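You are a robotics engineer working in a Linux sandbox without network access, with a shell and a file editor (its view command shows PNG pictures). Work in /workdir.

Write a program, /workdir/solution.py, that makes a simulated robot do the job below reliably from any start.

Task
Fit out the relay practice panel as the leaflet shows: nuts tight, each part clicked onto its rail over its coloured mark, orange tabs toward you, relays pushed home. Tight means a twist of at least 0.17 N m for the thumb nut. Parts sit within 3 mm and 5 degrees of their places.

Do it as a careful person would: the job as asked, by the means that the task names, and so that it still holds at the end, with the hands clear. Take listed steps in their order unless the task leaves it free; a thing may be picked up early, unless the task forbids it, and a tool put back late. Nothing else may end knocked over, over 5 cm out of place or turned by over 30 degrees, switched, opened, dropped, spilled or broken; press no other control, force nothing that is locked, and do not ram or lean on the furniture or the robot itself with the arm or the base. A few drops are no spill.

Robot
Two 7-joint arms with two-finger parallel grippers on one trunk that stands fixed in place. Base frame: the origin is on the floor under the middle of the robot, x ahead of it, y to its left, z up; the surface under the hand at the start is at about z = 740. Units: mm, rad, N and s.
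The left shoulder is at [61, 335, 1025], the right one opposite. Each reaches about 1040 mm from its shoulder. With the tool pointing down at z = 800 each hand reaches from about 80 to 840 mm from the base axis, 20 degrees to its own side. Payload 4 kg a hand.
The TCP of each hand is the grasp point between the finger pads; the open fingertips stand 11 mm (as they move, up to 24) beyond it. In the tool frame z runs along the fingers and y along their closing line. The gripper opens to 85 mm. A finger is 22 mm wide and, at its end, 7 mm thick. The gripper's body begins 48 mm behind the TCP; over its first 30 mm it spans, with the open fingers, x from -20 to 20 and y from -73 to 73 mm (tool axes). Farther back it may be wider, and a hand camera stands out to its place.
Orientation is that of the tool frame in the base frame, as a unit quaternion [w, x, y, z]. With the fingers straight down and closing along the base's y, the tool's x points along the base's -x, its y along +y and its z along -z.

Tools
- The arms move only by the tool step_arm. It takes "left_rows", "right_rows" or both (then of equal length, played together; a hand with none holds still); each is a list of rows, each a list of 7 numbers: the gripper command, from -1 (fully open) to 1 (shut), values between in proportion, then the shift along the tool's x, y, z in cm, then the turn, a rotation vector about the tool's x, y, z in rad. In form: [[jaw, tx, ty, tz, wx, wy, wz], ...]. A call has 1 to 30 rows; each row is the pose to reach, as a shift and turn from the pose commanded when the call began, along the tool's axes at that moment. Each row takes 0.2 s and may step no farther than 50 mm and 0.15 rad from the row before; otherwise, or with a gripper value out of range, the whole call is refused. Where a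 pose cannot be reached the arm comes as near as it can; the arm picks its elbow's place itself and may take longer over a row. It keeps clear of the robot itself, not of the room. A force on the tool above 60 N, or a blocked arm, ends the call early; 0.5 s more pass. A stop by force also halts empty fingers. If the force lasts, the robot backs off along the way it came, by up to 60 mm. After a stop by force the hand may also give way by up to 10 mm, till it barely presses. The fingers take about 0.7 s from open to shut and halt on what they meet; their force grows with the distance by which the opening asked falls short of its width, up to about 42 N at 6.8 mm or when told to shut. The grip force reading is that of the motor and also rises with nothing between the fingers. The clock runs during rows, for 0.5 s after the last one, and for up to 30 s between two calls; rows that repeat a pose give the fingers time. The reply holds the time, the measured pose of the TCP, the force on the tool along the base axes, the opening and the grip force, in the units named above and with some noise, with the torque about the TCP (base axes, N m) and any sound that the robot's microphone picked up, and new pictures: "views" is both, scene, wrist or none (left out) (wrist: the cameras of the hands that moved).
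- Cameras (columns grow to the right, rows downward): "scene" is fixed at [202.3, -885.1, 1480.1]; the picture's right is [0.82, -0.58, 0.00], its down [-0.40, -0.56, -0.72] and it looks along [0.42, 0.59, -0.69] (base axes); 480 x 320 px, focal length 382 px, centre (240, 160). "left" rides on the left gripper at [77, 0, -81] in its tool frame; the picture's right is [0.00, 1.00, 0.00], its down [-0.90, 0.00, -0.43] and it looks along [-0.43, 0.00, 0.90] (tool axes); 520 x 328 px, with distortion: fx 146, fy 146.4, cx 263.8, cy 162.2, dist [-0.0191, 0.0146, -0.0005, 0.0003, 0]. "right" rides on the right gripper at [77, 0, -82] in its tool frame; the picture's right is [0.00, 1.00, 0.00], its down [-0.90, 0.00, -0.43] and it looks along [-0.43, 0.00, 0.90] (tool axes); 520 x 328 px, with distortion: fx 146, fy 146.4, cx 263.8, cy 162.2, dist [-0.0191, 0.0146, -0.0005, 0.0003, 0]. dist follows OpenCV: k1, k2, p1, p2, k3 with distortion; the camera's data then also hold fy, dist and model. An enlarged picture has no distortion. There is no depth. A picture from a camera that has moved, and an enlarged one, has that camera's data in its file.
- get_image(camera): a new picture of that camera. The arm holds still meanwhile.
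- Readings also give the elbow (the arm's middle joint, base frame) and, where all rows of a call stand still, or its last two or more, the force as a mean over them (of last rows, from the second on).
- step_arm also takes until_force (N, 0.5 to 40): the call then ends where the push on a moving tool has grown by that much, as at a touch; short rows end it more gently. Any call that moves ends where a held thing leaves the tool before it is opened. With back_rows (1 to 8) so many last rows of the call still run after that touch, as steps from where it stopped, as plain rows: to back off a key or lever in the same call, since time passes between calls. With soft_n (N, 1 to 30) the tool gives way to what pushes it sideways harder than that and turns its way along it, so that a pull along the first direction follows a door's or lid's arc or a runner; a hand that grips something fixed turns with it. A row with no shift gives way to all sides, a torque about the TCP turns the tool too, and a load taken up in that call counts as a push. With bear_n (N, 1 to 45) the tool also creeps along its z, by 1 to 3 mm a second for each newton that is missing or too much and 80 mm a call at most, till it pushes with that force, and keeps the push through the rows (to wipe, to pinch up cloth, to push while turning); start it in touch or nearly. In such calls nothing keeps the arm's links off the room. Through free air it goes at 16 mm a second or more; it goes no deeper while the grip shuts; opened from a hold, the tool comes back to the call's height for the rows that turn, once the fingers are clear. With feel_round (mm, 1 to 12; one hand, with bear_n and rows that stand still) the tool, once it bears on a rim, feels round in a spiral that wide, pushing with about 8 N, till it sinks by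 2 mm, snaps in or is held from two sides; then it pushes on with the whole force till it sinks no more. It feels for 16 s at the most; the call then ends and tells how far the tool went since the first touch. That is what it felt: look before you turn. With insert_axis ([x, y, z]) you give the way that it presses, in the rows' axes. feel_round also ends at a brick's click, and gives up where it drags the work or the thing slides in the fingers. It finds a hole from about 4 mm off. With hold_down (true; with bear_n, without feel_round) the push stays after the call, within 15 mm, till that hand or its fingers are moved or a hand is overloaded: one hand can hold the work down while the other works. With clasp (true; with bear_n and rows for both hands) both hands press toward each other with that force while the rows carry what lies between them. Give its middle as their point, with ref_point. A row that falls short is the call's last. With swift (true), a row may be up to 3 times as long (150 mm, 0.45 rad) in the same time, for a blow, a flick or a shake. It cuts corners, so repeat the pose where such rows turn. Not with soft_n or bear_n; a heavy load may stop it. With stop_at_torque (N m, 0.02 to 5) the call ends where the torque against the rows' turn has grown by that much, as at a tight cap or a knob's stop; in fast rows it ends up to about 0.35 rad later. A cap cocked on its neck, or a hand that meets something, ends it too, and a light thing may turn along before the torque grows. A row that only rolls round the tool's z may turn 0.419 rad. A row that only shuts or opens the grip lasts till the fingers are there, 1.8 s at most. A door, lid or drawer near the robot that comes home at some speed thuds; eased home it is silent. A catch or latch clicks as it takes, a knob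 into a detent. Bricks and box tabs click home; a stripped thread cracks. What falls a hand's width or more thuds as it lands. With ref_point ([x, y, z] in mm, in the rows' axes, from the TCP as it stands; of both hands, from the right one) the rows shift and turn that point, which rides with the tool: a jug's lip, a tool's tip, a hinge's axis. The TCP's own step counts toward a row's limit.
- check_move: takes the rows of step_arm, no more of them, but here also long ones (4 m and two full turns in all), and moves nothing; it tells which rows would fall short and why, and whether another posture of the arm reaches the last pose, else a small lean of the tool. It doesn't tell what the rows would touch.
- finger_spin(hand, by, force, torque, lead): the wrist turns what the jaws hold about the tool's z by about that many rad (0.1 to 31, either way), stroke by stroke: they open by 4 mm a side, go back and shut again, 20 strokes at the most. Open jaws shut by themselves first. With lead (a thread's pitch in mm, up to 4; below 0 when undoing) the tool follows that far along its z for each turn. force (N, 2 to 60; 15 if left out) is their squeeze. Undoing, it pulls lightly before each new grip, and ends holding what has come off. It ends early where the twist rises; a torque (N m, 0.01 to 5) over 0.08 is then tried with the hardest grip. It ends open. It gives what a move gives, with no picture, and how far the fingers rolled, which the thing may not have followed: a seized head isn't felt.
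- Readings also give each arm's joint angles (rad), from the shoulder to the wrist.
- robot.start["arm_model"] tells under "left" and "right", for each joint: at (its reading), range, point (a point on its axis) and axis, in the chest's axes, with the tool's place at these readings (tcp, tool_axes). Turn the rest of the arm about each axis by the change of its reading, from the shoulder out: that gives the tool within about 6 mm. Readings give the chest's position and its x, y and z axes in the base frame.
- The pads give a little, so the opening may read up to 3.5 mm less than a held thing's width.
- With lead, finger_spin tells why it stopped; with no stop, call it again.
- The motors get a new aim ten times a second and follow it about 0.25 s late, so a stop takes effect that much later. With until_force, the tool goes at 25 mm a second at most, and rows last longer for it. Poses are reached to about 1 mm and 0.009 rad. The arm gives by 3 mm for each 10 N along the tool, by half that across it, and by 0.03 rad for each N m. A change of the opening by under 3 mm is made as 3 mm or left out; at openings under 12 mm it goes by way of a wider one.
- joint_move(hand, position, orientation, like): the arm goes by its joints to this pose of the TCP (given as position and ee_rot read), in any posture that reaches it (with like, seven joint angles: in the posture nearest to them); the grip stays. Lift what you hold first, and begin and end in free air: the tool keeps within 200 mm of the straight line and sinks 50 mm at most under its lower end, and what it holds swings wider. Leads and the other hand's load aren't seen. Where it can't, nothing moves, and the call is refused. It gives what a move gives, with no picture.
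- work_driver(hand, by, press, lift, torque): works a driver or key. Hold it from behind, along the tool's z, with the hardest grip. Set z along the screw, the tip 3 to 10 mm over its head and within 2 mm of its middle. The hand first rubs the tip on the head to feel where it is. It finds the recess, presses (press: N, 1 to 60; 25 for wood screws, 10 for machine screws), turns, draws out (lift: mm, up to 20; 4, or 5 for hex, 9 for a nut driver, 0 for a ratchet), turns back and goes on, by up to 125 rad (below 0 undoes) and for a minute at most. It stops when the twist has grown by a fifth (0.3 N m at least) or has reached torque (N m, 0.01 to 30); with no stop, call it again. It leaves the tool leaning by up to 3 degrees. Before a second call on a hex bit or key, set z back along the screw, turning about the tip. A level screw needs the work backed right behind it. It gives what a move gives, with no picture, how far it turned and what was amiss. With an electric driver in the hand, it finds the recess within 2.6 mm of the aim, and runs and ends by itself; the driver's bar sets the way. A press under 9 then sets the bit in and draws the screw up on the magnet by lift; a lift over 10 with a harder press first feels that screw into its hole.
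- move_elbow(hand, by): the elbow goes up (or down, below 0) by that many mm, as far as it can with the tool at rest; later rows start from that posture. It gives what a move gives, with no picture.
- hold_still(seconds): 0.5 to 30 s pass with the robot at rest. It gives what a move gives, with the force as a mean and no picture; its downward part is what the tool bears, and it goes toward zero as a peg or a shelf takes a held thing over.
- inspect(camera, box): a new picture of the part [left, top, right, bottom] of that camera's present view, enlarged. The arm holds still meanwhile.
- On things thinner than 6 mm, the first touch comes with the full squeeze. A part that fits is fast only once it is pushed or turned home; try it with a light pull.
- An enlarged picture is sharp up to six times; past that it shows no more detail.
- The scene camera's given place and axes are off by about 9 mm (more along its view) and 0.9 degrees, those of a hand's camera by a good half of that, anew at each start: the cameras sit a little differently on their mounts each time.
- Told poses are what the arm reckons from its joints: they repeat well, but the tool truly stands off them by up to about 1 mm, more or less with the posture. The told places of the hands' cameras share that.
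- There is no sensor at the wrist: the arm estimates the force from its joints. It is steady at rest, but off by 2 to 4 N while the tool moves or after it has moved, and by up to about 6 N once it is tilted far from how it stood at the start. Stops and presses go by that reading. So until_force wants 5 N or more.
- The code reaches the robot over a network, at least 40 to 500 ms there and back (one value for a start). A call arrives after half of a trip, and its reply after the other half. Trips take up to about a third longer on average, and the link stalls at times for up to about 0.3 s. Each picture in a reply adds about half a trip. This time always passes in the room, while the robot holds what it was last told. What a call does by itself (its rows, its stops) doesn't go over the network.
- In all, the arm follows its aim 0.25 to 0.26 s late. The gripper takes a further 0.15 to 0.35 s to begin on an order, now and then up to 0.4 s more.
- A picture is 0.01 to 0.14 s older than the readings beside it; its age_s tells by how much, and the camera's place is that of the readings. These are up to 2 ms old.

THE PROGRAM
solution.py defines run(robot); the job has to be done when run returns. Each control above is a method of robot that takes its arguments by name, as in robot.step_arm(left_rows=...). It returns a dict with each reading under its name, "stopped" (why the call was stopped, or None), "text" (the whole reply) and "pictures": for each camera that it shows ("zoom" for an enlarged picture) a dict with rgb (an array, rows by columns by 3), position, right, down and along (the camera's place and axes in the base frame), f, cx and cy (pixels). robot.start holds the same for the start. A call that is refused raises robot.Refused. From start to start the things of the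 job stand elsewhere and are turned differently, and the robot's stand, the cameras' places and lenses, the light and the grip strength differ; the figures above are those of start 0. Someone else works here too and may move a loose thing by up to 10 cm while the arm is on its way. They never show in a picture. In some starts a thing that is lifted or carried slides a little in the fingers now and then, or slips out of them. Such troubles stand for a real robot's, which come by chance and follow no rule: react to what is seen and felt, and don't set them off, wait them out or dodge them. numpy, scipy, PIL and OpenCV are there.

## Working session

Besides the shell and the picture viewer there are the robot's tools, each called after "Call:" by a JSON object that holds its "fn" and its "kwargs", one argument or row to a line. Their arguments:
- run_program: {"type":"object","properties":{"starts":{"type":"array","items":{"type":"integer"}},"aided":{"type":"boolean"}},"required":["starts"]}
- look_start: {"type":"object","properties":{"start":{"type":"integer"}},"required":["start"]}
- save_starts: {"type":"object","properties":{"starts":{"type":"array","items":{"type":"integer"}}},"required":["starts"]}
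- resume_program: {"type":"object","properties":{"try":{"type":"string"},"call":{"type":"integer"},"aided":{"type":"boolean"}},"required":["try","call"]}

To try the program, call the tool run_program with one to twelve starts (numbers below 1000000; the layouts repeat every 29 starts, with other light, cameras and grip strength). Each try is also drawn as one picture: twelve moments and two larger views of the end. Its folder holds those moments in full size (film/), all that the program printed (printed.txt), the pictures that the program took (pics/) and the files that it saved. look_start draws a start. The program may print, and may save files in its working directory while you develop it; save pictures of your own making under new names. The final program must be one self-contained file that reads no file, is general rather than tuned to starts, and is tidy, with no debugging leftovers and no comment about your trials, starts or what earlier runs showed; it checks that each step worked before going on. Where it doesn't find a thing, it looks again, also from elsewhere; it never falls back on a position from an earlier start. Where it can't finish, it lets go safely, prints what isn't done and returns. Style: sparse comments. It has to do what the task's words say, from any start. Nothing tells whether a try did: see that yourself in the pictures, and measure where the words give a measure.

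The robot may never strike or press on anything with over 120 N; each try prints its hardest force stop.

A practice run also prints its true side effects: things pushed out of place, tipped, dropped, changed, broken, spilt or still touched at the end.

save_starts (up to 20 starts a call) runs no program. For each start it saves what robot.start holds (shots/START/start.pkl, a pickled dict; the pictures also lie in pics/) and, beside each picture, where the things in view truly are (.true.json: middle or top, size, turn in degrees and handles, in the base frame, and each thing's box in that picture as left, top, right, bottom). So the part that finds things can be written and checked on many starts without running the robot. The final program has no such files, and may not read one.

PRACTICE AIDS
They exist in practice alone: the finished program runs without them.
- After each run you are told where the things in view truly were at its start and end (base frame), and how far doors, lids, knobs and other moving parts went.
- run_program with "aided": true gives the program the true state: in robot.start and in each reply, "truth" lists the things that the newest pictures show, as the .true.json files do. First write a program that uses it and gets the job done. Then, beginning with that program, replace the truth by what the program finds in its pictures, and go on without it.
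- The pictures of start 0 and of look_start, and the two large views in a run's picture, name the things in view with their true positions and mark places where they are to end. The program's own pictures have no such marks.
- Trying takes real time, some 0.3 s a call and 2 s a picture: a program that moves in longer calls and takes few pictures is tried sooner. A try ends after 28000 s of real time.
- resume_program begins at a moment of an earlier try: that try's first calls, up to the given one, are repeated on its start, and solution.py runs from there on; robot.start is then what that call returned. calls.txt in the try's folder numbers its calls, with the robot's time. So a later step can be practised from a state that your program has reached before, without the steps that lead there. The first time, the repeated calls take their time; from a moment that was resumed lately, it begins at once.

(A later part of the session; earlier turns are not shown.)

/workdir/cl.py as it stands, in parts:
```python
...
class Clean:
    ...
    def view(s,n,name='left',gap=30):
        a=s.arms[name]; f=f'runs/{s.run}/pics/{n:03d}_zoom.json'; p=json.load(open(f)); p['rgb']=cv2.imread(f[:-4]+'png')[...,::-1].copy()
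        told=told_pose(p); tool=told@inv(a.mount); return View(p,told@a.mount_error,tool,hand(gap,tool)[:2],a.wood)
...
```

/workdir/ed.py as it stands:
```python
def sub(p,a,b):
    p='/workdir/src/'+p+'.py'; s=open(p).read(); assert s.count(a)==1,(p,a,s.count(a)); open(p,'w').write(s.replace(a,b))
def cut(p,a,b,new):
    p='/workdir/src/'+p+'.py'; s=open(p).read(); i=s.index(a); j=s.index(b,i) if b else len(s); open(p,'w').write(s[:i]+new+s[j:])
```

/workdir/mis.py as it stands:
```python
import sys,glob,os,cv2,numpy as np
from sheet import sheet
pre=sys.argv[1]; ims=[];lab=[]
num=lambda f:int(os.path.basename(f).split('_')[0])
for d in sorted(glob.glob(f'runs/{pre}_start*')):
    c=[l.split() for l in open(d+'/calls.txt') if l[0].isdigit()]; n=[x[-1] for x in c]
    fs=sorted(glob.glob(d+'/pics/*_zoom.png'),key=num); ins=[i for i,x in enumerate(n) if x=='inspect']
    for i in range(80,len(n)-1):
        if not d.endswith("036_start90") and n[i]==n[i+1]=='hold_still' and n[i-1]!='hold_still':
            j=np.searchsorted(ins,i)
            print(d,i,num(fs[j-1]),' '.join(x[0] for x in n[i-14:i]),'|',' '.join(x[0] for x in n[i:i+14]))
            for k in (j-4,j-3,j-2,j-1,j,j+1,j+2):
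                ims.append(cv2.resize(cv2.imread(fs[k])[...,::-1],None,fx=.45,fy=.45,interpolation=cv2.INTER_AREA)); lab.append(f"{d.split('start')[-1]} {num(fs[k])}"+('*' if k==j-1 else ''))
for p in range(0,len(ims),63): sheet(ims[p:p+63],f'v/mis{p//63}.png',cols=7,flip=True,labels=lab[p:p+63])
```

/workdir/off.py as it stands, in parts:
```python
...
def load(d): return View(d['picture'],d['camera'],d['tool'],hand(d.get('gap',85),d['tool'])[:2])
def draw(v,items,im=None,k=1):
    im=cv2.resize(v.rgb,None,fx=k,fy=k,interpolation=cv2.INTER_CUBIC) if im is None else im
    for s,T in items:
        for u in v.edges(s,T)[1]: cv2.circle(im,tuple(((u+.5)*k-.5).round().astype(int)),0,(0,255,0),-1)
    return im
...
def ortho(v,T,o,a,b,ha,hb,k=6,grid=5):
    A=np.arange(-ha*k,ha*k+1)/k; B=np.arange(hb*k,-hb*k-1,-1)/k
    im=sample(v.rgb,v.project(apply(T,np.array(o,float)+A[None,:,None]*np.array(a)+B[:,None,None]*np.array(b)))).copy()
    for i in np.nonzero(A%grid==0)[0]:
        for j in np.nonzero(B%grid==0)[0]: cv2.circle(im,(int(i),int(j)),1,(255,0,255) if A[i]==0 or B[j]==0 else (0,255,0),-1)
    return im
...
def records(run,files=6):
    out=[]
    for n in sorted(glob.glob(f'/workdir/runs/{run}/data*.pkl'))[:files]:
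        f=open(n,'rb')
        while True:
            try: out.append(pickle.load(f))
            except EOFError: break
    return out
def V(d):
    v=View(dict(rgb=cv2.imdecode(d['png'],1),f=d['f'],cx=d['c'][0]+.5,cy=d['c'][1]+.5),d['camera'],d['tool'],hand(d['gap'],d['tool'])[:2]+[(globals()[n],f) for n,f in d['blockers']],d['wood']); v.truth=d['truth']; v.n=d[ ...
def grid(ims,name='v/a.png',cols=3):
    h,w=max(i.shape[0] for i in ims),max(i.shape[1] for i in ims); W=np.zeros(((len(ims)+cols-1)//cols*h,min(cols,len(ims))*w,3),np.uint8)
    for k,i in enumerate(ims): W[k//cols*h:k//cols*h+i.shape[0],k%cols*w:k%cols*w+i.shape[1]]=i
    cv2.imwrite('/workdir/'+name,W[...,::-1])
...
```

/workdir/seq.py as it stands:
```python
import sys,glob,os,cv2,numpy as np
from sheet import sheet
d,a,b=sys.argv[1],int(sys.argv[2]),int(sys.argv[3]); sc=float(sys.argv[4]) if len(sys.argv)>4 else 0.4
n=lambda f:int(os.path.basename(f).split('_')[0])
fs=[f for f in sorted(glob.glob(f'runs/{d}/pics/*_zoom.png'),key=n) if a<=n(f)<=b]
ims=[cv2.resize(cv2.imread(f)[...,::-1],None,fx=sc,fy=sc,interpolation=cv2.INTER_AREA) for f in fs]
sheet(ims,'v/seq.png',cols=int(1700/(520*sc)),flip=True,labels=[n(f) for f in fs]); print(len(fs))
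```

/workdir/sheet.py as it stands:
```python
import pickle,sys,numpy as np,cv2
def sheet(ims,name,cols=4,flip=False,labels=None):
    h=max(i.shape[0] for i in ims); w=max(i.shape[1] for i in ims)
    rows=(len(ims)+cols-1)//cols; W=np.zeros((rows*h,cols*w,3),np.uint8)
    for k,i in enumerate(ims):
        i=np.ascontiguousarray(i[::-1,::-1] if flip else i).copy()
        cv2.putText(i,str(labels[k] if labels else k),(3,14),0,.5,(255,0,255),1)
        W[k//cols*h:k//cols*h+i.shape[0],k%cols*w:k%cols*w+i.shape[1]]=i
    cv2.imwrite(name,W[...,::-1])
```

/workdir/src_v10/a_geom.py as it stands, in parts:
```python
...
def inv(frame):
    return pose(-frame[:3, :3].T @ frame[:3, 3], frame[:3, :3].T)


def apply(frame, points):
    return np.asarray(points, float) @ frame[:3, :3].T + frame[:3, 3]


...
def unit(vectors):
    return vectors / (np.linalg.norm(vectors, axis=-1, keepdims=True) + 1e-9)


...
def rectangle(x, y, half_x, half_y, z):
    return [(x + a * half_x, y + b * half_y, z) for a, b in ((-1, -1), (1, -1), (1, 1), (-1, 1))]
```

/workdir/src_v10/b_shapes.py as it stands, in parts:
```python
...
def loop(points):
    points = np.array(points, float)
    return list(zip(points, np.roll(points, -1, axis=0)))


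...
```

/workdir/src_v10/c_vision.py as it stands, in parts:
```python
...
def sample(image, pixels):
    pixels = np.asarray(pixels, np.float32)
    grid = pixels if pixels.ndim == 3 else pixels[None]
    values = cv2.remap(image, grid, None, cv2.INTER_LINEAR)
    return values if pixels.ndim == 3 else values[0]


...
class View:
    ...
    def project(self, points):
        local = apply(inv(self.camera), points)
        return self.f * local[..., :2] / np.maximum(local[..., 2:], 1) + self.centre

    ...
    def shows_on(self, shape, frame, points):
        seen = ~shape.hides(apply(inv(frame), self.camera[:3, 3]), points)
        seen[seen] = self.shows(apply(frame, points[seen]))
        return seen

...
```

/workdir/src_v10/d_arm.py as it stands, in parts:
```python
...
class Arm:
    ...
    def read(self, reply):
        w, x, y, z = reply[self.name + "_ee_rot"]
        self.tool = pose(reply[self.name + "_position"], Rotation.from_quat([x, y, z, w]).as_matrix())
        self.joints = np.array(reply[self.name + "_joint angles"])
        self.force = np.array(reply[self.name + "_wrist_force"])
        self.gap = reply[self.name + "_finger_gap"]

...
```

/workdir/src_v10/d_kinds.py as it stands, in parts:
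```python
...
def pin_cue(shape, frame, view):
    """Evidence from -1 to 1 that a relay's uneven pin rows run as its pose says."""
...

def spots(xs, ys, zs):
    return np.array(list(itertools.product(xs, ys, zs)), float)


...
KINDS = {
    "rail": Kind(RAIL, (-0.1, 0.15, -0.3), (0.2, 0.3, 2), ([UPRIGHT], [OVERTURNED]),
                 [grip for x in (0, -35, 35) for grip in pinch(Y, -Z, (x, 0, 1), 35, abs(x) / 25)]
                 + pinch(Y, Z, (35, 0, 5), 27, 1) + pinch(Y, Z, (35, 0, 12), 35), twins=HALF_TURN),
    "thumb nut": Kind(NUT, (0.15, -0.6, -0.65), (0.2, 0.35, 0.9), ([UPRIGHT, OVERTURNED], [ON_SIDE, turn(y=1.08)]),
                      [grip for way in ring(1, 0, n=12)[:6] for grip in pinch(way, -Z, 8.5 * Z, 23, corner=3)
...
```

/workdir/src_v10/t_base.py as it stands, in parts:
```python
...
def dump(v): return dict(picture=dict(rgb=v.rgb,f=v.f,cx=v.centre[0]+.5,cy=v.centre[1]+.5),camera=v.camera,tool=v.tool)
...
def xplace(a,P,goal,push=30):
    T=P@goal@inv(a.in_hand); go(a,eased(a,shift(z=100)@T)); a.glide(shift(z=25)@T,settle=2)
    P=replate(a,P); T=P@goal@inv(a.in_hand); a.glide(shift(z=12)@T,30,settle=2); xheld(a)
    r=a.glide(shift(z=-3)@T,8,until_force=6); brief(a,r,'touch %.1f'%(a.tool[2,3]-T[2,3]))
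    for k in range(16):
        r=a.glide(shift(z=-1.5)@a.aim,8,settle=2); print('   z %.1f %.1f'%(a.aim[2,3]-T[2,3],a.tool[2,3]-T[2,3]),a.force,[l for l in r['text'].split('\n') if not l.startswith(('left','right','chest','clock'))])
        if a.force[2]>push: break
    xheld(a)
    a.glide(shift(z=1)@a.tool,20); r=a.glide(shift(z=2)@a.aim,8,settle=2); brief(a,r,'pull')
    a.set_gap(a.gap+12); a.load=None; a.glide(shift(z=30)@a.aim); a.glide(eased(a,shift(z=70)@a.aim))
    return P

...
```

```bash
cd /workdir; export OMP_NUM_THREADS=1; python3 mis.py 043 | cut -c10-
```

```text
start108 171 200 i s s s s s i s i i s s i i | h h s s s i s i s s i s i s
start108 325 365 s i s s i s i s s s s s i s | h h s s s i s i s s i s i s
start108 641 695 s s s s s i i s j s s i i s | h h s s s s i s i s i s i s
start108 1099 1162 s s s s s s i i s i s i s i | h h s s i s i s i s i s i s
start110 914 969 s s s s s s i i s i s i s i | h h s s i s i s i s i s i s
start113 987 1043 i s j s i s i s s s s s i s | h h s s s i s i s i s i s i
start113 1088 1145 s s s s s s s s s s s i i s | h h s s i i s i i s s i i s
start113 1117 1176 s s s s s s s s i i s i s i | h h s s j s i s i s i s i s
start114 1098 1157 s i s i s s i s i s s i s i | h h s s s i s i s s i s i s
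start114 1224 1279 i s i s j s i s i s s s s s | h h s s s i s i s i s i s i
start115 498 548 s s s s s s i i s i s i s i | h h s s i s i s i s i s i s
start127 917 971 i i s i s s i s i s s s s s | h h s s s s i s i s i s i s
start127 940 994 s i s i s s i s i s s s s s | h h s s s s i s i s s i s i
start127 1214 1277 s i s i s i s i s i s i s i | h h s s s i s i s s i s i s
start127 1349 1412 i s i i s s s s s s i i s s | h h s s j s i s i s i s s i
start127 1392 1456 s s s s s s i i s s i i s s | h h s s i i s s h h s s i i
start127 1400 1464 s s i i s s h h s s i i s s | h h s s i i s s h h s s i i
start127 1408 1472 s s i i s s h h s s i i s s | h h s s i i s s h h s s i i
start127 1416 1480 s s i i s s h h s s i i s s | h h s s i i s s h h s s i i
start127 1424 1488 s s i i s s h h s s i i s s | h h s s i i s s h h s s i i
start127 1432 1496 s s i i s s h h s s i i s s | h h s s i i s s h h s s s s
start127 1440 1504 s s i i s s h h s s i i s s | h h s s s s s s s i s i s i
start127 1474 1538 s s s s s i s i i s i i s s | h h s s i i s s h h s s i i
start127 1482 1546 i s i i s s h h s s i i s s | h h s s i i s s h h s s i i
start127 1490 1554 s s i i s s h h s s i i s s | h h s s i i s s h h s s i i
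start127 1498 1563 s s i i s s h h s s i i s s | h h s s i i s s h h s s i i
start127 1506 1571 s s i i s s h h s s i i s s | h h s s i i s s h h s s i i
start127 1514 1579 s s i i s s h h s s i i s s | h h s s i i s s h h s s s s
start127 1522 1587 s s i i s s h h s s i i s s | h h s s s s s s s i s i s i
start127 1553 1618 i s i s s s s s i s i i s s | h h s s i i s i i s s h h s
start127 1564 1629 i s s h h s s i i s i i s s | h h s s i i s i i s s h h s
start127 1575 1640 i s s h h s s i i s i i s s | h h s s i i s s h h s s i i
start127 1583 1648 i s i i s s h h s s i i s s | h h s s i i s s h h s s i i
start127 1591 1656 s s i i s s h h s s i i s s | h h s s i i s s h h s s s s
start127 1599 1664 s s i i s s h h s s i i s s | h h s s s s s s s i s i s i
```

```bash
cd /workdir && python3 seq.py 043_start127 1372 1545 0.36
```

```text
53
```

View /workdir/v/seq.png

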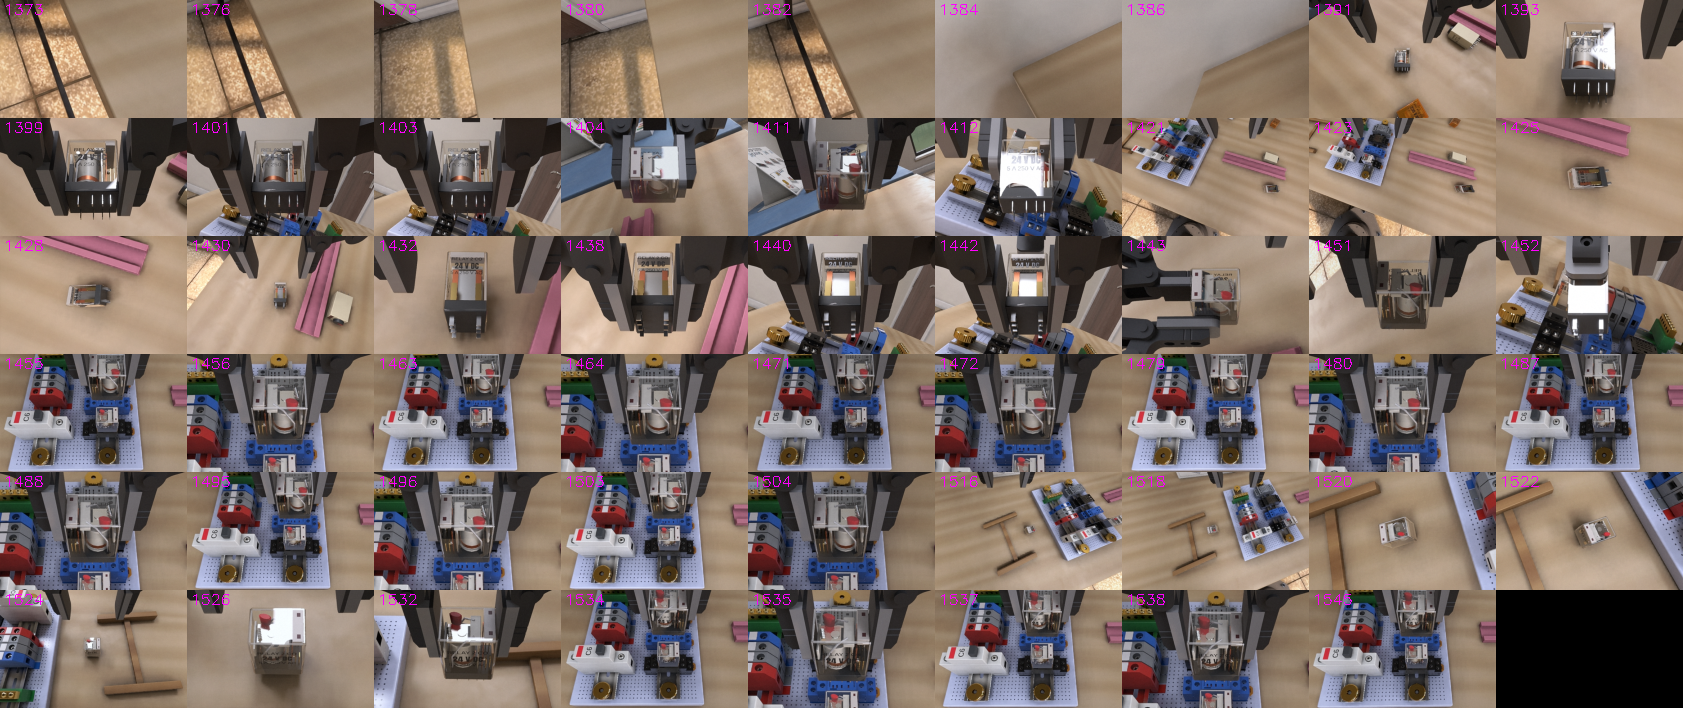

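```bash
cd /workdir && python3 seq.py 043_start127 1130 1300 0.36; awk '$1>=1085 && $1<=1215 {printf "%s%s(%d) ", substr($4,1,1),$1,$2-p} {p=$2}' runs/043_start127/calls.txt
```

```text
90
i1085(0) i1086(0) s1087(2) i1088(0) i1089(0) i1090(0) s1091(1) i1092(0) i1093(0) i1094(0) s1095(3) s1096(1) i1097(0) i1098(0) i1099(0) s1100(2) i1101(0) i1102(0) i1103(0) s1104(2) i1105(0) i1106(0) i1107(0) s1108(1) i1109(0) i1110(0) i1111(0) s1112(1) i1113(0) i1114(0) i1115(0) s1116(4) s1117(2) i1118(0) s1119(2) i1120(0) s1121(11) i1122(0) s1123(2) i1124(0) s1125(6) i1126(0) s1127(2) i1128(0) s1129(6) i1130(0) s1131(2) i1132(0) s1133(7) i1134(0) s1135(1) i1136(0) s1137(6) i1138(0) s1139(2) i1140(0) s1141(7) i1142(0) s1143(2) i1144(0) s1145(8) i1146(0) s1147(2) i1148(0) s1149(7) i1150(0) s1151(2) i1152(0) s1153(7) i1154(0) s1155(2) i1156(0) s1157(6) i1158(0) s1159(2) i1160(0) s1161(6) i1162(0) s1163(1) i1164(0) s1165(6) i1166(0) s1167(1) i1168(0) s1169(6) i1170(0) s1171(2) i1172(0) s1173(6) i1174(0) s1175(1) i1176(0) s1177(7) i1178(0) s1179(2) i1180(0) s1181(6) i1182(0) s1183(1) i1184(0) s1185(6) i1186(0) s1187(2) i1188(0) s1189(7) i1190(0) s1191(1) i1192(0) s1193(6) i1194(0) s1195(2) i1196(0) s1197(7) i1198(0) s1199(2) i1200(0) s1201(6) i1202(0) s1203(2) i1204(0) s1205(7) i1206(0) s1207(2) i1208(0) s1209(6) i1210(0) s1211(2) i1212(0) s1213(8) i1214(0) h1215(1) 
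```

View /workdir/v/seq.png

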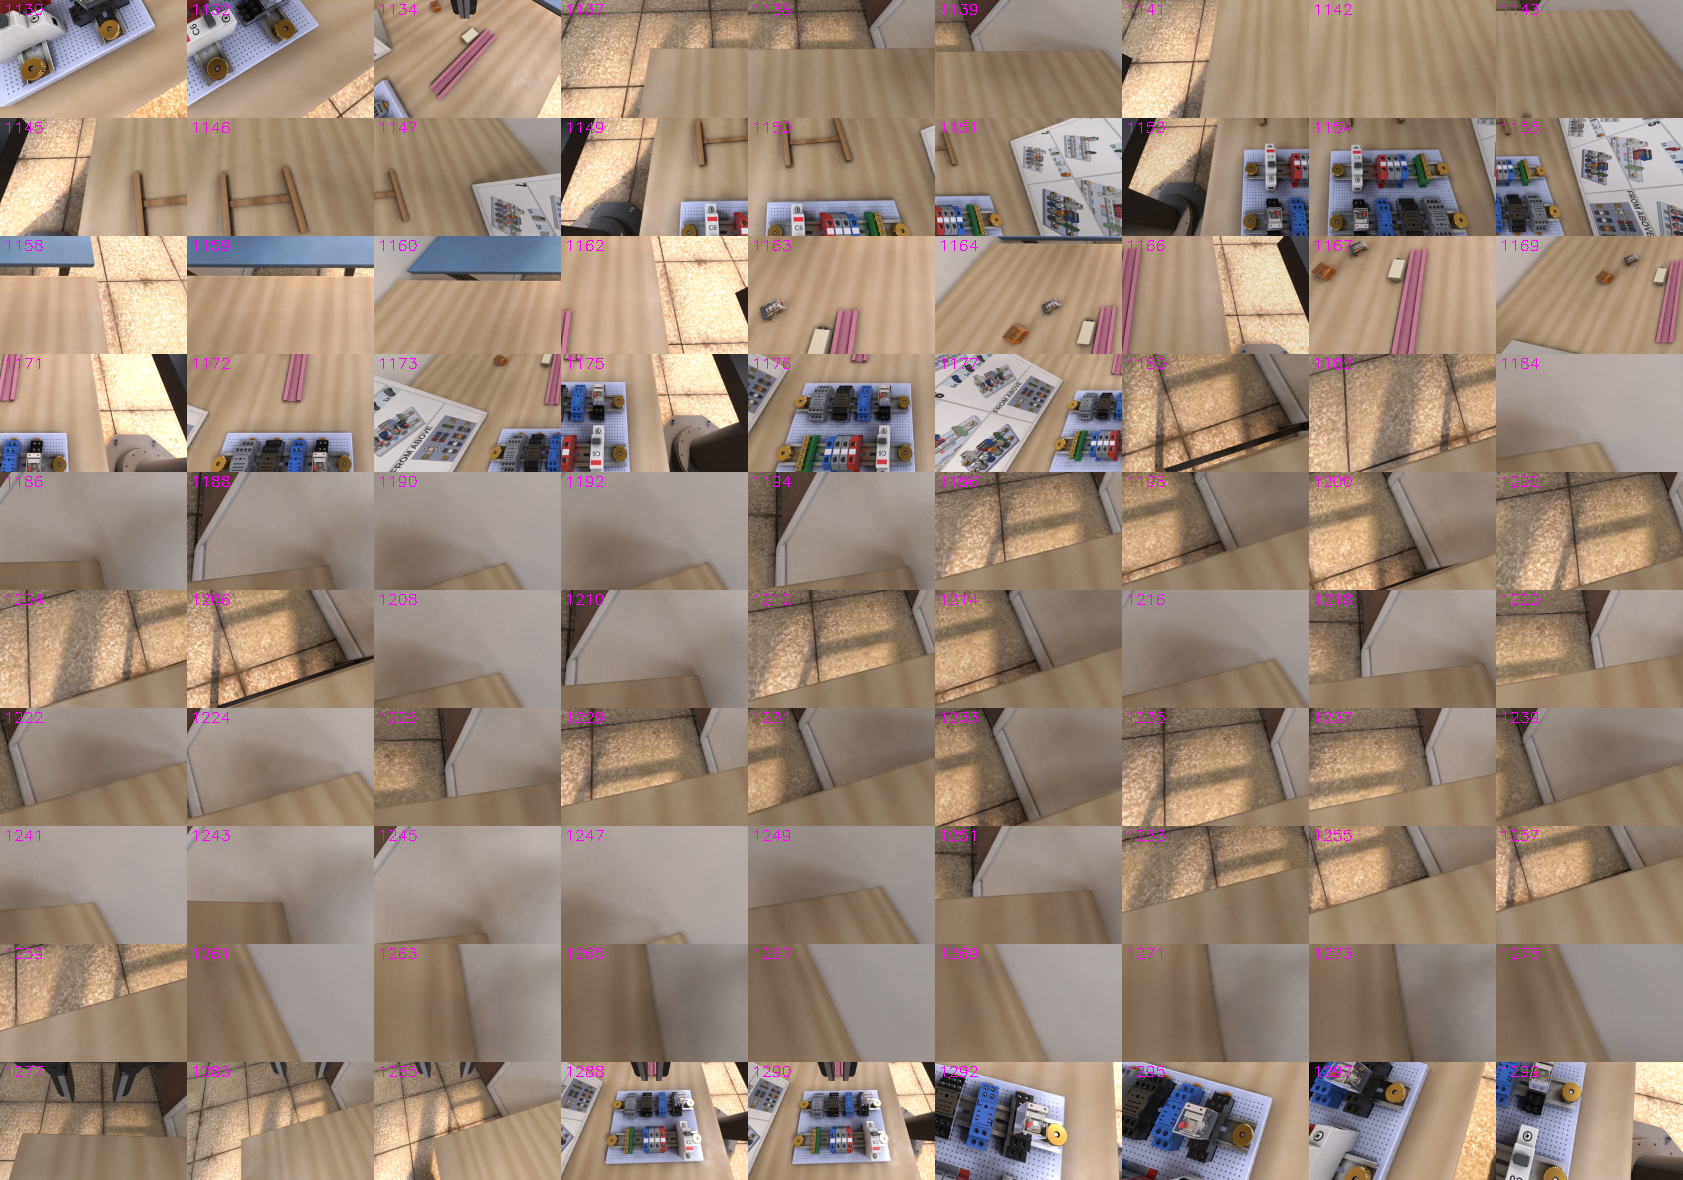

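```bash
cd /workdir && python3 seq.py 043_start127 1040 1129 0.62; awk '$1>=990 && $1<=1075 {printf "%s%s(%.1f) ", substr($4,1,1),$1,$2-p} {p=$2}' runs/043_start127/calls.txt; sed -n '/^def find_tumbled/,$p' src/e_survey.py
```

```text
18
s990(1.4) s991(1.4) s992(1.3) s993(1.4) s994(1.4) s995(1.5) s996(1.8) i997(0.3) i998(0.8) s999(1.3) s1000(1.0) s1001(1.8) s1002(1.4) s1003(1.4) s1004(1.3) s1005(1.4) s1006(1.4) s1007(1.6) s1008(1.7) i1009(0.3) i1010(0.8) s1011(1.5) s1012(1.0) s1013(1.7) s1014(1.4) s1015(1.4) s1016(1.4) s1017(1.3) s1018(1.4) s1019(1.6) s1020(1.8) i1021(0.2) i1022(0.8) s1023(1.6) s1024(1.2) s1025(1.7) s1026(1.4) s1027(1.4) s1028(1.3) s1029(1.4) s1030(1.4) s1031(1.4) s1032(1.3) s1033(1.4) s1034(1.2) s1035(1.1) s1036(1.4) s1037(2.0) i1038(0.3) i1039(0.6) s1040(2.1) s1041(1.9) s1042(1.8) s1043(1.6) s1044(1.4) s1045(1.6) s1046(1.3) s1047(1.4) s1048(1.4) s1049(1.4) s1050(1.3) s1051(1.4) s1052(1.4) s1053(1.3) s1054(2.0) s1055(2.0) s1056(1.8) i1057(0.3) s1058(2.0) i1059(0.3) s1060(2.9) i1061(0.3) s1062(2.2) i1063(0.3) s1064(3.6) i1065(0.3) s1066(2.1) i1067(0.3) s1068(5.5) i1069(0.3) s1070(1.9) i1071(0.3) s1072(6.8) i1073(0.3) s1074(2.4) s1075(1.9) def find_tumbled(kind, place, views, known, patch=None):
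    """A thing that has fallen on the known things near a place, or None. patch: its pixels in the last picture."""
    shape, things = kind.shape, []
    for frame in fallen_rails(place, views) if shape is RAIL else fallen_parts(shape, place, views):
        if not clashes(shape, frame, known) and lowest([(shape, frame)]) > TABLE - 3:
            if patch is None:
                merit = likeness(kind, frame, views, known)
            else:
                outline = views[-1].outline(shape, frame)
                merit = edge_score(shape, frame, views) * outline[patch[:, 1], patch[:, 0]].sum() / (outline.sum() + 1)
            # A nut's plain top suits a picture of its underside nearly as well.
            things.append(Thing(kind, frame, merit * (1 - 0.08 * frame[2, 2] * (shape is NUT)), views))
    best = likeliest(things)
    if best and best.likeness > 0.25:
        best.orient(views)
        return best
    return None


def changed_patches(before, now, shape, frame, added=()):
    """The pixels of each patch on a thing that differs between two pictures from one place, the most striking first."""
    pixels = np.dstack(np.indices(now.rgb.shape[:2])[::-1])
    earlier = before.project(now.ground(pixels, frame[2, 3]))
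    old, new = (cv2.GaussianBlur(tint(rgb), (0, 0), 1) for rgb in exposed_alike(sample(before.rgb, earlier), now.rgb))
    beyond = new - np.clip(new, cv2.erode(old, None), cv2.dilate(old, None))
    change = np.linalg.norm(beyond * (2, 2, 1), axis=2) * cv2.erode(np.uint8(before.covers(earlier)), np.ones((7, 7)))
    for body in added:
        change *= cv2.dilate(now.outline(*body), np.ones((9, 9))) == 0
    within = now.outline(shape, frame) | now.outline(shape, shift(z=25) @ frame)
    changed = cv2.GaussianBlur(np.minimum(change, 0.25), (0, 0), 2.5) > 0.08
    labels, count = ndimage.label(changed & (cv2.dilate(within, np.ones((41, 41))) > 0))
    patches = [patch for patch in (labels == k + 1 for k in range(count)) if within[patch].sum() > 120]
    return [pixels[patch] for patch in sorted(patches, key=lambda patch: -(change * within)[patch].sum())]


def locate_patch(pixels, view, others):
    """Where a patch of one picture is, from the level at which the other pictures agree with it."""
    def disagreement(points):
        return sum(abs(tint(sample(other.rgb, other.project(points))) - tints).mean(0) @ (2, 2, 1) for other in others)

    pixels = pixels[::1 + len(pixels) // 2000]
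    tints = tint(sample(view.rgb, pixels))
    return min((view.ground(pixels, z) for z in TABLE + np.arange(6, 110, 3)), key=disagreement).mean(0)


def kinds_by_colour(kinds, body, views):
    colours = [view.colour(view.outline(*body)) for view in views]
    return [kind for kind in kinds if max(colour_match(kind, colour, 2) for colour in colours) > 0.3]


def find_bars(choices, count, mask, views):
    """Up to count long things in a mask. choices: their kinds, each with the level that it may lie on."""
    around = CELL * np.dstack(np.mgrid[-56:57, -56:57])
    bars = [(abs(around @ rotation(a * Z)[:2, :2]) < (110, 13)).all(2) for a in np.arange(0, PI, PI / 24)]
    found, tried = [], np.zeros(mask.shape, bool)
    for _ in range(count + 6):
        rest = (mask & ~footprint([thing.body for thing in found], 17)).astype(np.float32)
        cover = functools.reduce(np.maximum, (cv2.filter2D(rest, -1, bar / bar.sum()) for bar in bars))
        cover = cv2.GaussianBlur(cover, (0, 0), 2) * ~tried
        if len(found) == count or cover.max() < 0.4:
            break
        place = np.r_[MAP[np.unravel_index(cover.argmax(), cover.shape)], TABLE + REST_TOP]
        tried |= np.linalg.norm(MAP - place[:2], axis=2) < 20
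        near = best_views(views, place, 120, 3)
        thing = near and likeliest(identify([kind], place, near, level, 45) for kind, level in choices)
        if thing and edge_score(*thing.body, near) > 0.27 and room([thing.body], [t.body for t in found]) > 0:
            across = [shift(y=y) @ turn(z=a) for y in (0, -4, 4, -9, 9) for a in (0, -0.03, 0.03)]
            for steps in (across, [shift(x=x) for x in range(-50, 51, 5)]) * 2:
                thing.frame = best_of(fit(thing.shape, thing.frame @ step, near) for step in steps)[0]
            found.append(thing)
    return found


def next_patch(mask):
    """The middle of the leftmost patch that could be a part, as a round body; or None."""
    depth = depth_in(mask)
    peaks = (depth >= 6) & (depth == cv2.dilate(depth, np.ones((25, 25))))
    if not peaks.any():
        return None
    best = MAP[peaks][:, 1].argmax()
    return Shape([cylinder(min(depth[peaks][best], 30), -10, 10)], pitch=8), shift(*MAP[peaks][best], TABLE + 10)


def is_gone(thing, views):
    """Whether the pictures show that a thing no longer lies as it did."""
    views = [view for view in best_views(views, thing.middle, thing.shape.radius)
             if view.shows(apply(thing.frame, thing.shape.skin)).mean() > 0.7]
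    if not views or (here := fit(*thing.body, views, reach=2)[1]) > 0.5:
        return False
    trials = match(thing.shape, all_headings(*thing.body, thing.middle, lowest([thing.body])), views[0], 22)
    frame, score = best_of(fit(thing.shape, trial, views) for trial in trials)
    if thing.shape.distance(apply(inv(thing.frame) @ frame, thing.shape.corners)).max() < 4:
        return max(here, score) < 0.18
    return here < 0.18 or score > 1.25 * here + 0.05
```

View /workdir/v/seq.png

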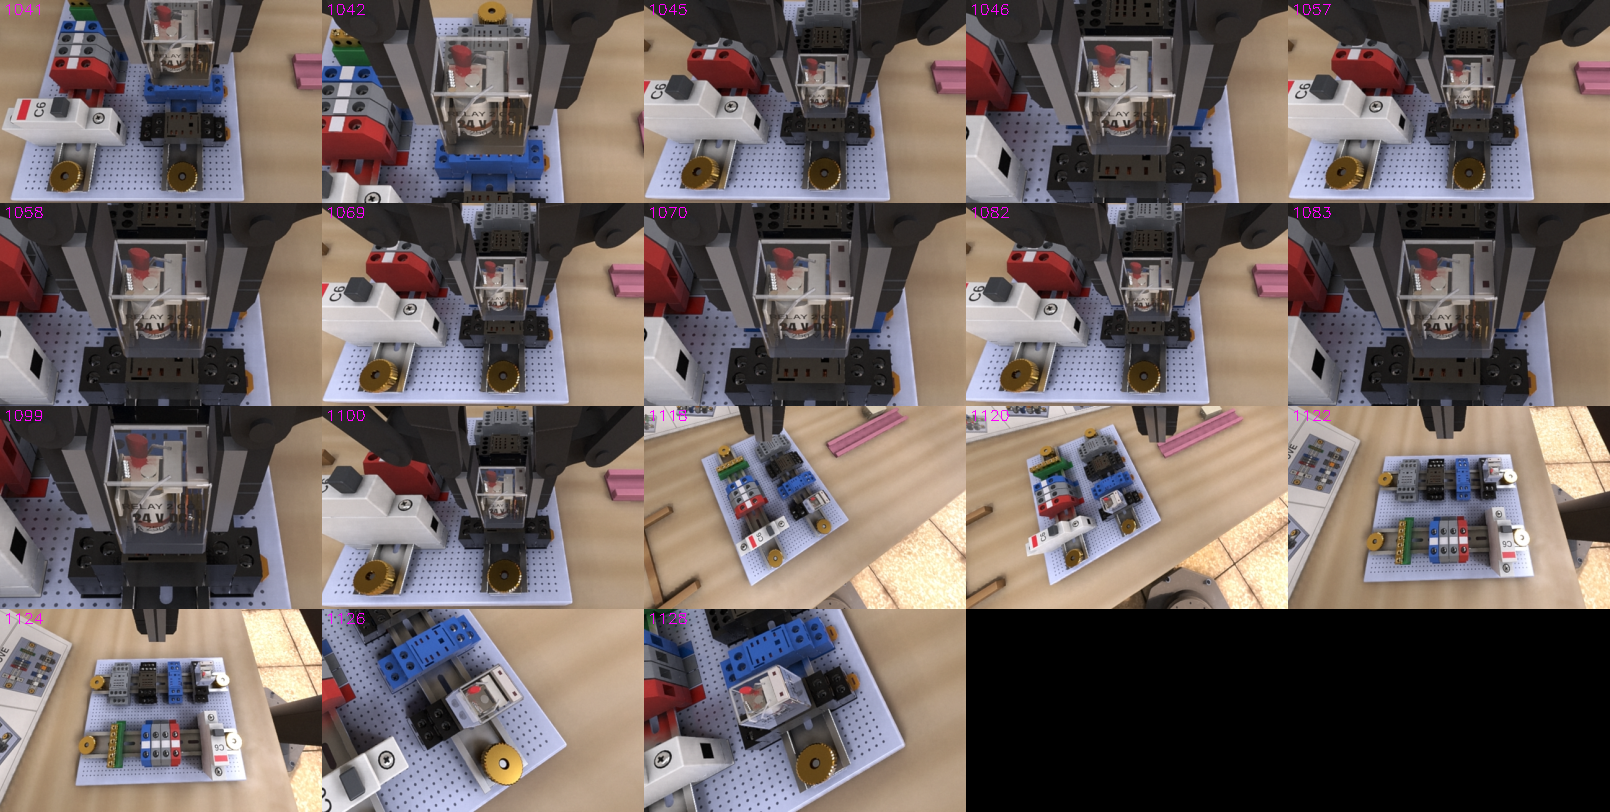

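```bash
cd /workdir; python3 seq.py 043_start127 965 1040 0.46
```

```text
21
```

View /workdir/v/seq.png

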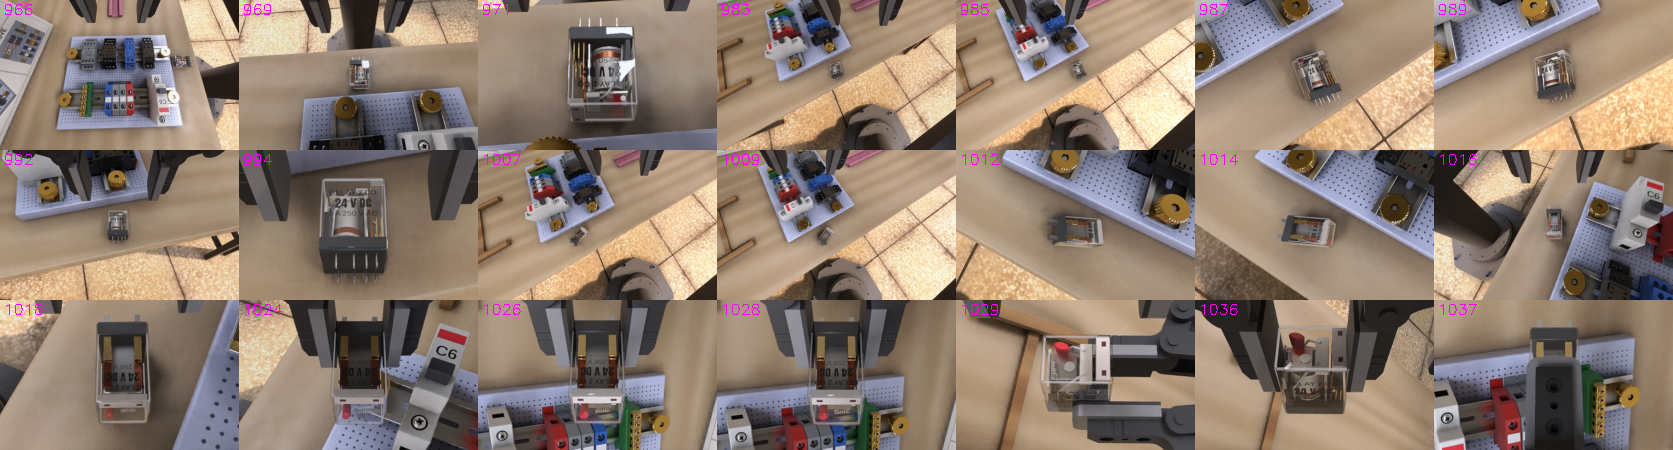

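```bash
cd /workdir && export OMP_NUM_THREADS=1 && grep -n -B1 -A12 "^def relay\|^CLEAR_RELAY\|^PIN" src/b_shapes.py | head -50; sed -n '/^def likeness/,/^def find_tumbled/p' src/e_survey.py; cat > q2.py <<'EOF'
from off import *
import os,re
out=[]
for d in sorted(glob.glob('runs/02[478]_start*')):
    run=os.path.basename(d); L=open(d+'/log.txt').read().split('\n')
    spans=[];a=None
    for l in L:
        w=l.split()
        if len(w)>2 and w[2]=='seat': a=int(w[0])
        if len(w)>3 and w[2]=='push' and w[3]=='True' and a: spans.append((a,int(w[0]))); a=None
    for t,r in records(run,99):
        if t=='held' and r['shape'] in('CLEAR_RELAY','AMBER_RELAY','TIMER'):
            n=r['views'][0]['n']; out.append((run,r['shape'],any(a<=n<=b for a,b in spans),r['frame'],r['views'][0]))
        if t=='identify' and r['name'] in('clear relay','amber relay'):
            for v in r['views']: out.append((run,r['name'],False,r['frame'],v))
pickle.dump(out,open('runs/relays.pkl','wb')); print(len(out),collections.Counter((o[1],o[2]) for o in out))
EOF
python3 q2.py
```

```text
171-STUD_X, RAIL_Y = 108.0, 47.0
172:PIN_X, PIN_ROWS = 6.6, np.array([-6.9, 0.3, 5.3, 9.4])
173:PIN_LENGTH = 6.0
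174-REST_TOP = 16.0
175-
176-# x, y, half width and half length of the coloured marks
177-MARKS = {
178-    "circuit breaker": [(-70, RAIL_Y, 9, 40)],
179-    "earth bar": [(66, RAIL_Y, 8, 33)],
180-    "red block": [(-19.6, RAIL_Y, 6, 33)],
181-    "grey block": [(-6.5, RAIL_Y, 6, 33), (6.5, RAIL_Y, 6, 33)],
182-    "blue block": [(19.6, RAIL_Y, 6, 33)],
183-    "narrow black base": [(-68, -RAIL_Y, 11.5, 37)],
184-    "blue base": [(-25, -RAIL_Y, 11.5, 37)],
185-    "wide black base": [(21, -RAIL_Y, 15, 37)],
--
211-AMBER_RELAY = Shape([slab(10.55, 13.4, 0, 35.5)], pitch=1.5)
212:CLEAR_RELAY = Shape([slab(10.3, 13.25, 0, 35.5)],
213-                    loop(rectangle(0, 0, 10.3, 13.25, 6.2)) + loop(rectangle(0, 10.55, 9.3, 2.6, 35.5))
214-                    + 3 * [line for x in (-6.1, 6.1) for line in loop(rectangle(x, 10.9, 1.1, 0.85, 35.5))], pitch=1.5)
215-TIMER = Shape([slab(10.65, 13.75, 0, 45.6), cylinder(8.2, 45.6, 50.6, y=-4)], loop(rectangle(0, 10, 9, 2.5, 45.6)), 1.5)
216-CHANNEL = Shape([slab(114.5, 20, 0, 5)] + both_ends(box(-114.5, 114.5, 11, 20, 5, 11)), pitch=5)
217-RAIL_REST = Shape([box(x - 6, x + 6, -62, 62, 0, REST_TOP) for x in (-70, 70)] + [slab(64, 6, 0, 6)], pitch=5)
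218-LEAFLET = Shape([prism(210, [(0, 0), (148, 260), (160, 254), (15, 0)])[:, (1, 0, 2)],
219-                 box(0, 190, -210, 210, 0, 3)], pitch=5)
def likeness(kind, frame, views, known=()):
    """How well edges, colour and a bare rim bear out that this thing lies here. Glare only ever brightens."""
    colours, rims = [], []
    for view in views:
        mask = view.outline(kind.shape, frame)
        beyond = cv2.distanceTransform(1 - mask, cv2.DIST_L2, 3) / view.scale(frame[:3, 3])
        rim = (beyond > 5) & (beyond < 10)
        rims.append(0.3 if known else view.odd[rim].sum() / max(rim.sum(), 1))
        colours.append(view.colour(mask))
    darkest = min(colours, key=lambda colour: colour[2])
    return edge_score(kind.shape, frame, views) * (0.3 + 0.7 * colour_match(kind, darkest)) * (1 - 0.5 * np.mean(rims))


def likeliest(things):
    return max(filter(None, things), key=lambda thing: thing.likeness, default=None)


def identify(kinds, place, views, level=TABLE, radius=25):
    """The likeliest thing near a place, or None. The usual ways to lie are tried first."""
    best = None
    for usual in (True, False):
        fits = {}
        for kind in kinds:
            if kind.shape not in fits:
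                trials = [frame for rest in (kind.rests if usual else kind.tumbles) for view in views[:2] for frame in
                          match(kind.shape, all_headings(kind.shape, rest, place, level), view, radius)]
                trials.sort(key=lambda frame: -edge_score(kind.shape, frame, views, 1.5))
                fits[kind.shape] = [fit(kind.shape, frame, views)[0] for frame in trials[:6]]
            best = likeliest([best] + [Thing(kind, f, likeness(kind, f, views), views) for f in fits[kind.shape]])
        if best and best.likeness > 0.42:
            break
    if best and best.likeness > 0.18:
        best.orient(views)
        return best
    return None


def fallen_rails(place, views):
    """Poses for a rail that lies about level, either way up. Its slots repeat, so it is also slid along."""
    steps = [shift(x=x) for x in range(-30, 31, 5)] + [shift(0, y, z) for y in (-4, 0, 4) for z in (-6, 0, 6)]
    for rest in (UPRIGHT, OVERTURNED):
        trials = [frame for level in TABLE + np.arange(4, 45, 8) for view in views[:2]
                  for frame in match(RAIL, all_headings(RAIL, rest, place, level, 120), view, 70, keep=2)]
        trials.sort(key=lambda frame: -edge_score(RAIL, frame, views, 2))
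        frame, score = best_of(fit(RAIL, trial, views, (20, 20, 20, 0.05, 0.05, 0.05), reach=4) for trial in trials[:8])
        for _ in range(2):
            frame, score = best_of(fit(RAIL, frame @ step, views, FREE, reach=2.5) for step in steps)
        if score > 0.5:
            yield frame


def fallen_parts(shape, place, views, count=150):
    """Poses for a small part that may lie in any way at all. A nut is tried at each slant of its axis."""
    slants = [turn(x=np.arccos(1 - 2 * k / count)) @ turn(z=2.4 * k) for k in range(count + 1)]
    slants = [slant for slant in slants if np.ptp(apply(slant, shape.corners)[:, 2]) < 80]
    groups = [[turn(y=angle)] for angle in np.linspace(0, PI, 13)] if shape is NUT else [slants]
    for group, view in itertools.product(groups, views[:2]):
        frames = [frame for slant in group for frame in
                  all_headings(shape, slant, place, place[2] + lowest([(shape, slant @ pose(-shape.middle))]))]
        for frame in match(shape, frames, view, 14 + shape.radius / 4, keep=16 // len(groups), finest=1.7):
            ray = unit(apply(frame, shape.middle) - view.camera[:3, 3])
            frame = max((pose(d * ray) @ frame for d in range(-20, 21, 4)),
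                        key=lambda f: edge_score(shape, f, views, 2))
            for reach in (4, 2.5):
                frame = fit(shape, frame, views, FREE, reach=reach)[0]
            yield frame @ turn(z=np.arctan2(-frame[2, 1], -frame[2, 0])) if shape is NUT else frame


def find_tumbled(kind, place, views, known, patch=None):
924 Counter({('CLEAR_RELAY', False): 253, ('clear relay', False): 132, ('CLEAR_RELAY', True): 120, ('AMBER_RELAY', False): 120, ('TIMER', False): 117, ('AMBER_RELAY', True): 65, ('amber relay', False): 60, ('TIMER', True): 57})
```

```bash
cd /workdir && export OMP_NUM_THREADS=1 && cat > q3.py <<'EOF'
from off import *
D=pickle.load(open('runs/relays.pkl','rb')); ims=[]
for name in ('CLEAR_RELAY','AMBER_RELAY'):
    S=[d for d in D if d[1]==name and d[2]]
    for d in S[::len(S)//16][:16]:
        v=V(d[4]); im=ortho(v,d[3],(0,0,35.5),Y,-X,17,15,6,5); e=unit(apply(inv(d[3]),v.camera[:3,3])-(0,0,35))
        cv2.putText(im,'%.1f %.1f'%tuple(e[:2]),(2,12),0,.45,(0,255,255)); ims.append(im)
grid(ims,'v/a.png',8)
EOF
python3 q3.py
```

```text
(no output)
```

View /workdir/v/a.png

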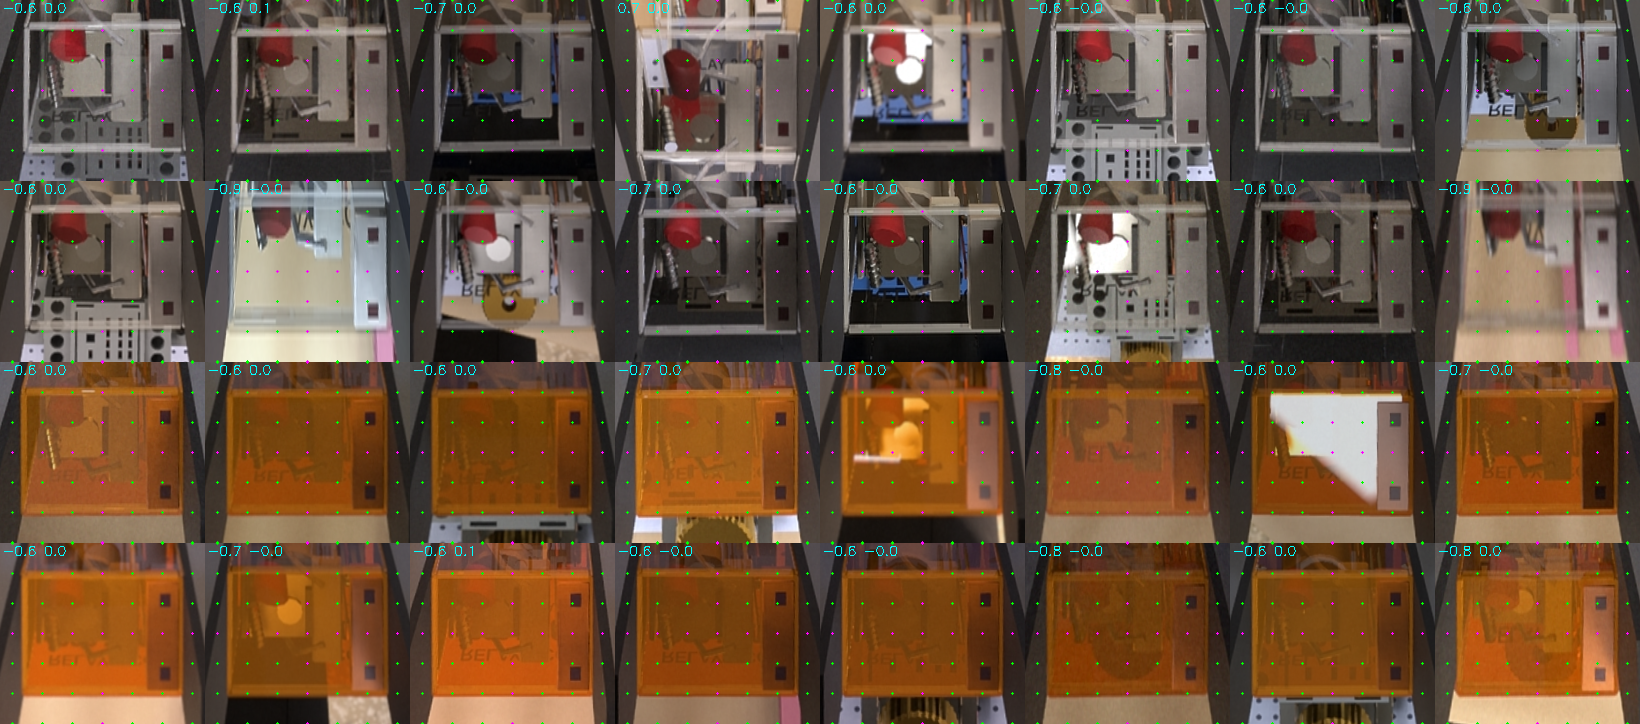

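```bash
cd /workdir && export OMP_NUM_THREADS=1 && python3 - <<'EOF'
from ed import *
sub('b_shapes','PIN_LENGTH = 6.0\n','PIN_LENGTH = 6.0\nWINDOWS = np.array([(-6.1, 10.9, 35.5), (6.1, 10.9, 35.5)])\n')
sub('b_shapes','''                    + 3 * [line for x in (-6.1, 6.1) for line in loop(rectangle(x, 10.9, 1.1, 0.85, 35.5))], pitch=1.5)''',
'''                    + 3 * [line for x, y, z in WINDOWS for line in loop(rectangle(x, y, 1.1, 0.85, z))], pitch=1.5)''')
sub('d_kinds','''def spots(xs, ys, zs):''','''def window_cue(shape, frame, view):
    """Evidence from 0 to 2 that the two dark windows in a relay's cover are where its pose says."""
    if not view.shows_on(shape, frame, WINDOWS).all():
        return 0.0
    slack = spots(np.arange(-3, 3.1, 0.5), np.arange(-1, 1.1, 0.25), [0])
    probes = slack[:, None, None] + WINDOWS[:, None] + np.array([0 * X, 2.3 * X, -2.3 * X, 1.6 * Y, -1.6 * Y])
    light = np.log(sample(view.rgb, view.project(apply(frame, probes.reshape(-1, 5, 3)))).mean(2) + 8)
    contrast = (light[:, 1:].min(1) - light[:, 0]).reshape(-1, 2).min(1).max()
    return np.clip(14 * contrast - 0.7, 0, 2)


def spots(xs, ys, zs):''')
EOF
cat > q4.py <<'EOF'
from off import *
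D=pickle.load(open('runs/relays.pkl','rb')); ims=[]
for name in ('CLEAR_RELAY','AMBER_RELAY','TIMER','clear relay','amber relay'):
  k=KINDS[name.lower().replace('_',' ')]
  for seated in (True,False):
    S=[d for d in D if d[1]==name and d[2]==seated]
    if not S: continue
    E=[];P=[]
    for d in S:
        v=V(d[4]); e=[window_cue(k.shape,d[3]@g,v) for g in k.guises]; E.append(e); P.append(pin_cue(k.shape,d[3],v))
        if max(e[1:])>e[0]+.2:
            im=draw(v,[(k.shape,d[3])]); cv2.putText(im,'%s %s %s pin %.1f'%(d[0],d[4]['n'],np.round(e,1),P[-1]),(2,14),0,.5,(0,255,255)); ims.append(cv2.resize(im,None,fx=.75,fy=.75))
    E=np.array(E); m=E[:,0]-E[:,1:].max(1)
    print(name,seated,len(S),'margin pct',np.percentile(m,(0,2,10,25,50,75)),'wrong>0.2',(m<-.2).sum(),'max other',E[:,1:].max(0))
print(len(ims)); ims and grid(ims[:16],'v/a.png',4)
EOF
python3 q4.py
```

```text
CLEAR_RELAY True 120 margin pct [0.   0.   0.   1.16 2.   2.  ] wrong>0.2 0 max other [2. 0. 0.]
CLEAR_RELAY False 253 margin pct [-2.   -1.53  0.    1.94  2.    2.  ] wrong>0.2 8 max other [2. 2. 2.]
AMBER_RELAY True 65 margin pct [0.   0.02 2.   2.   2.   2.  ] wrong>0.2 0 max other [0.71 0.   0.  ]
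AMBER_RELAY False 120 margin pct [0.   0.   0.98 2.   2.   2.  ] wrong>0.2 0 max other [0.44 0.   0.  ]
TIMER True 57 margin pct [0. 0. 0. 0. 0. 0.] wrong>0.2 0 max other [0. 0. 0.]
TIMER False 117 margin pct [0. 0. 0. 0. 0. 0.] wrong>0.2 0 max other [0. 0. 0.]
clear relay False 132 margin pct [-1.52 -0.33  0.    0.    0.    0.2 ] wrong>0.2 4 max other [0.78 0.32 1.52]
amber relay False 60 margin pct [0.   0.   0.   0.   0.   0.86] wrong>0.2 0 max other [0. 0. 0.]
12
```

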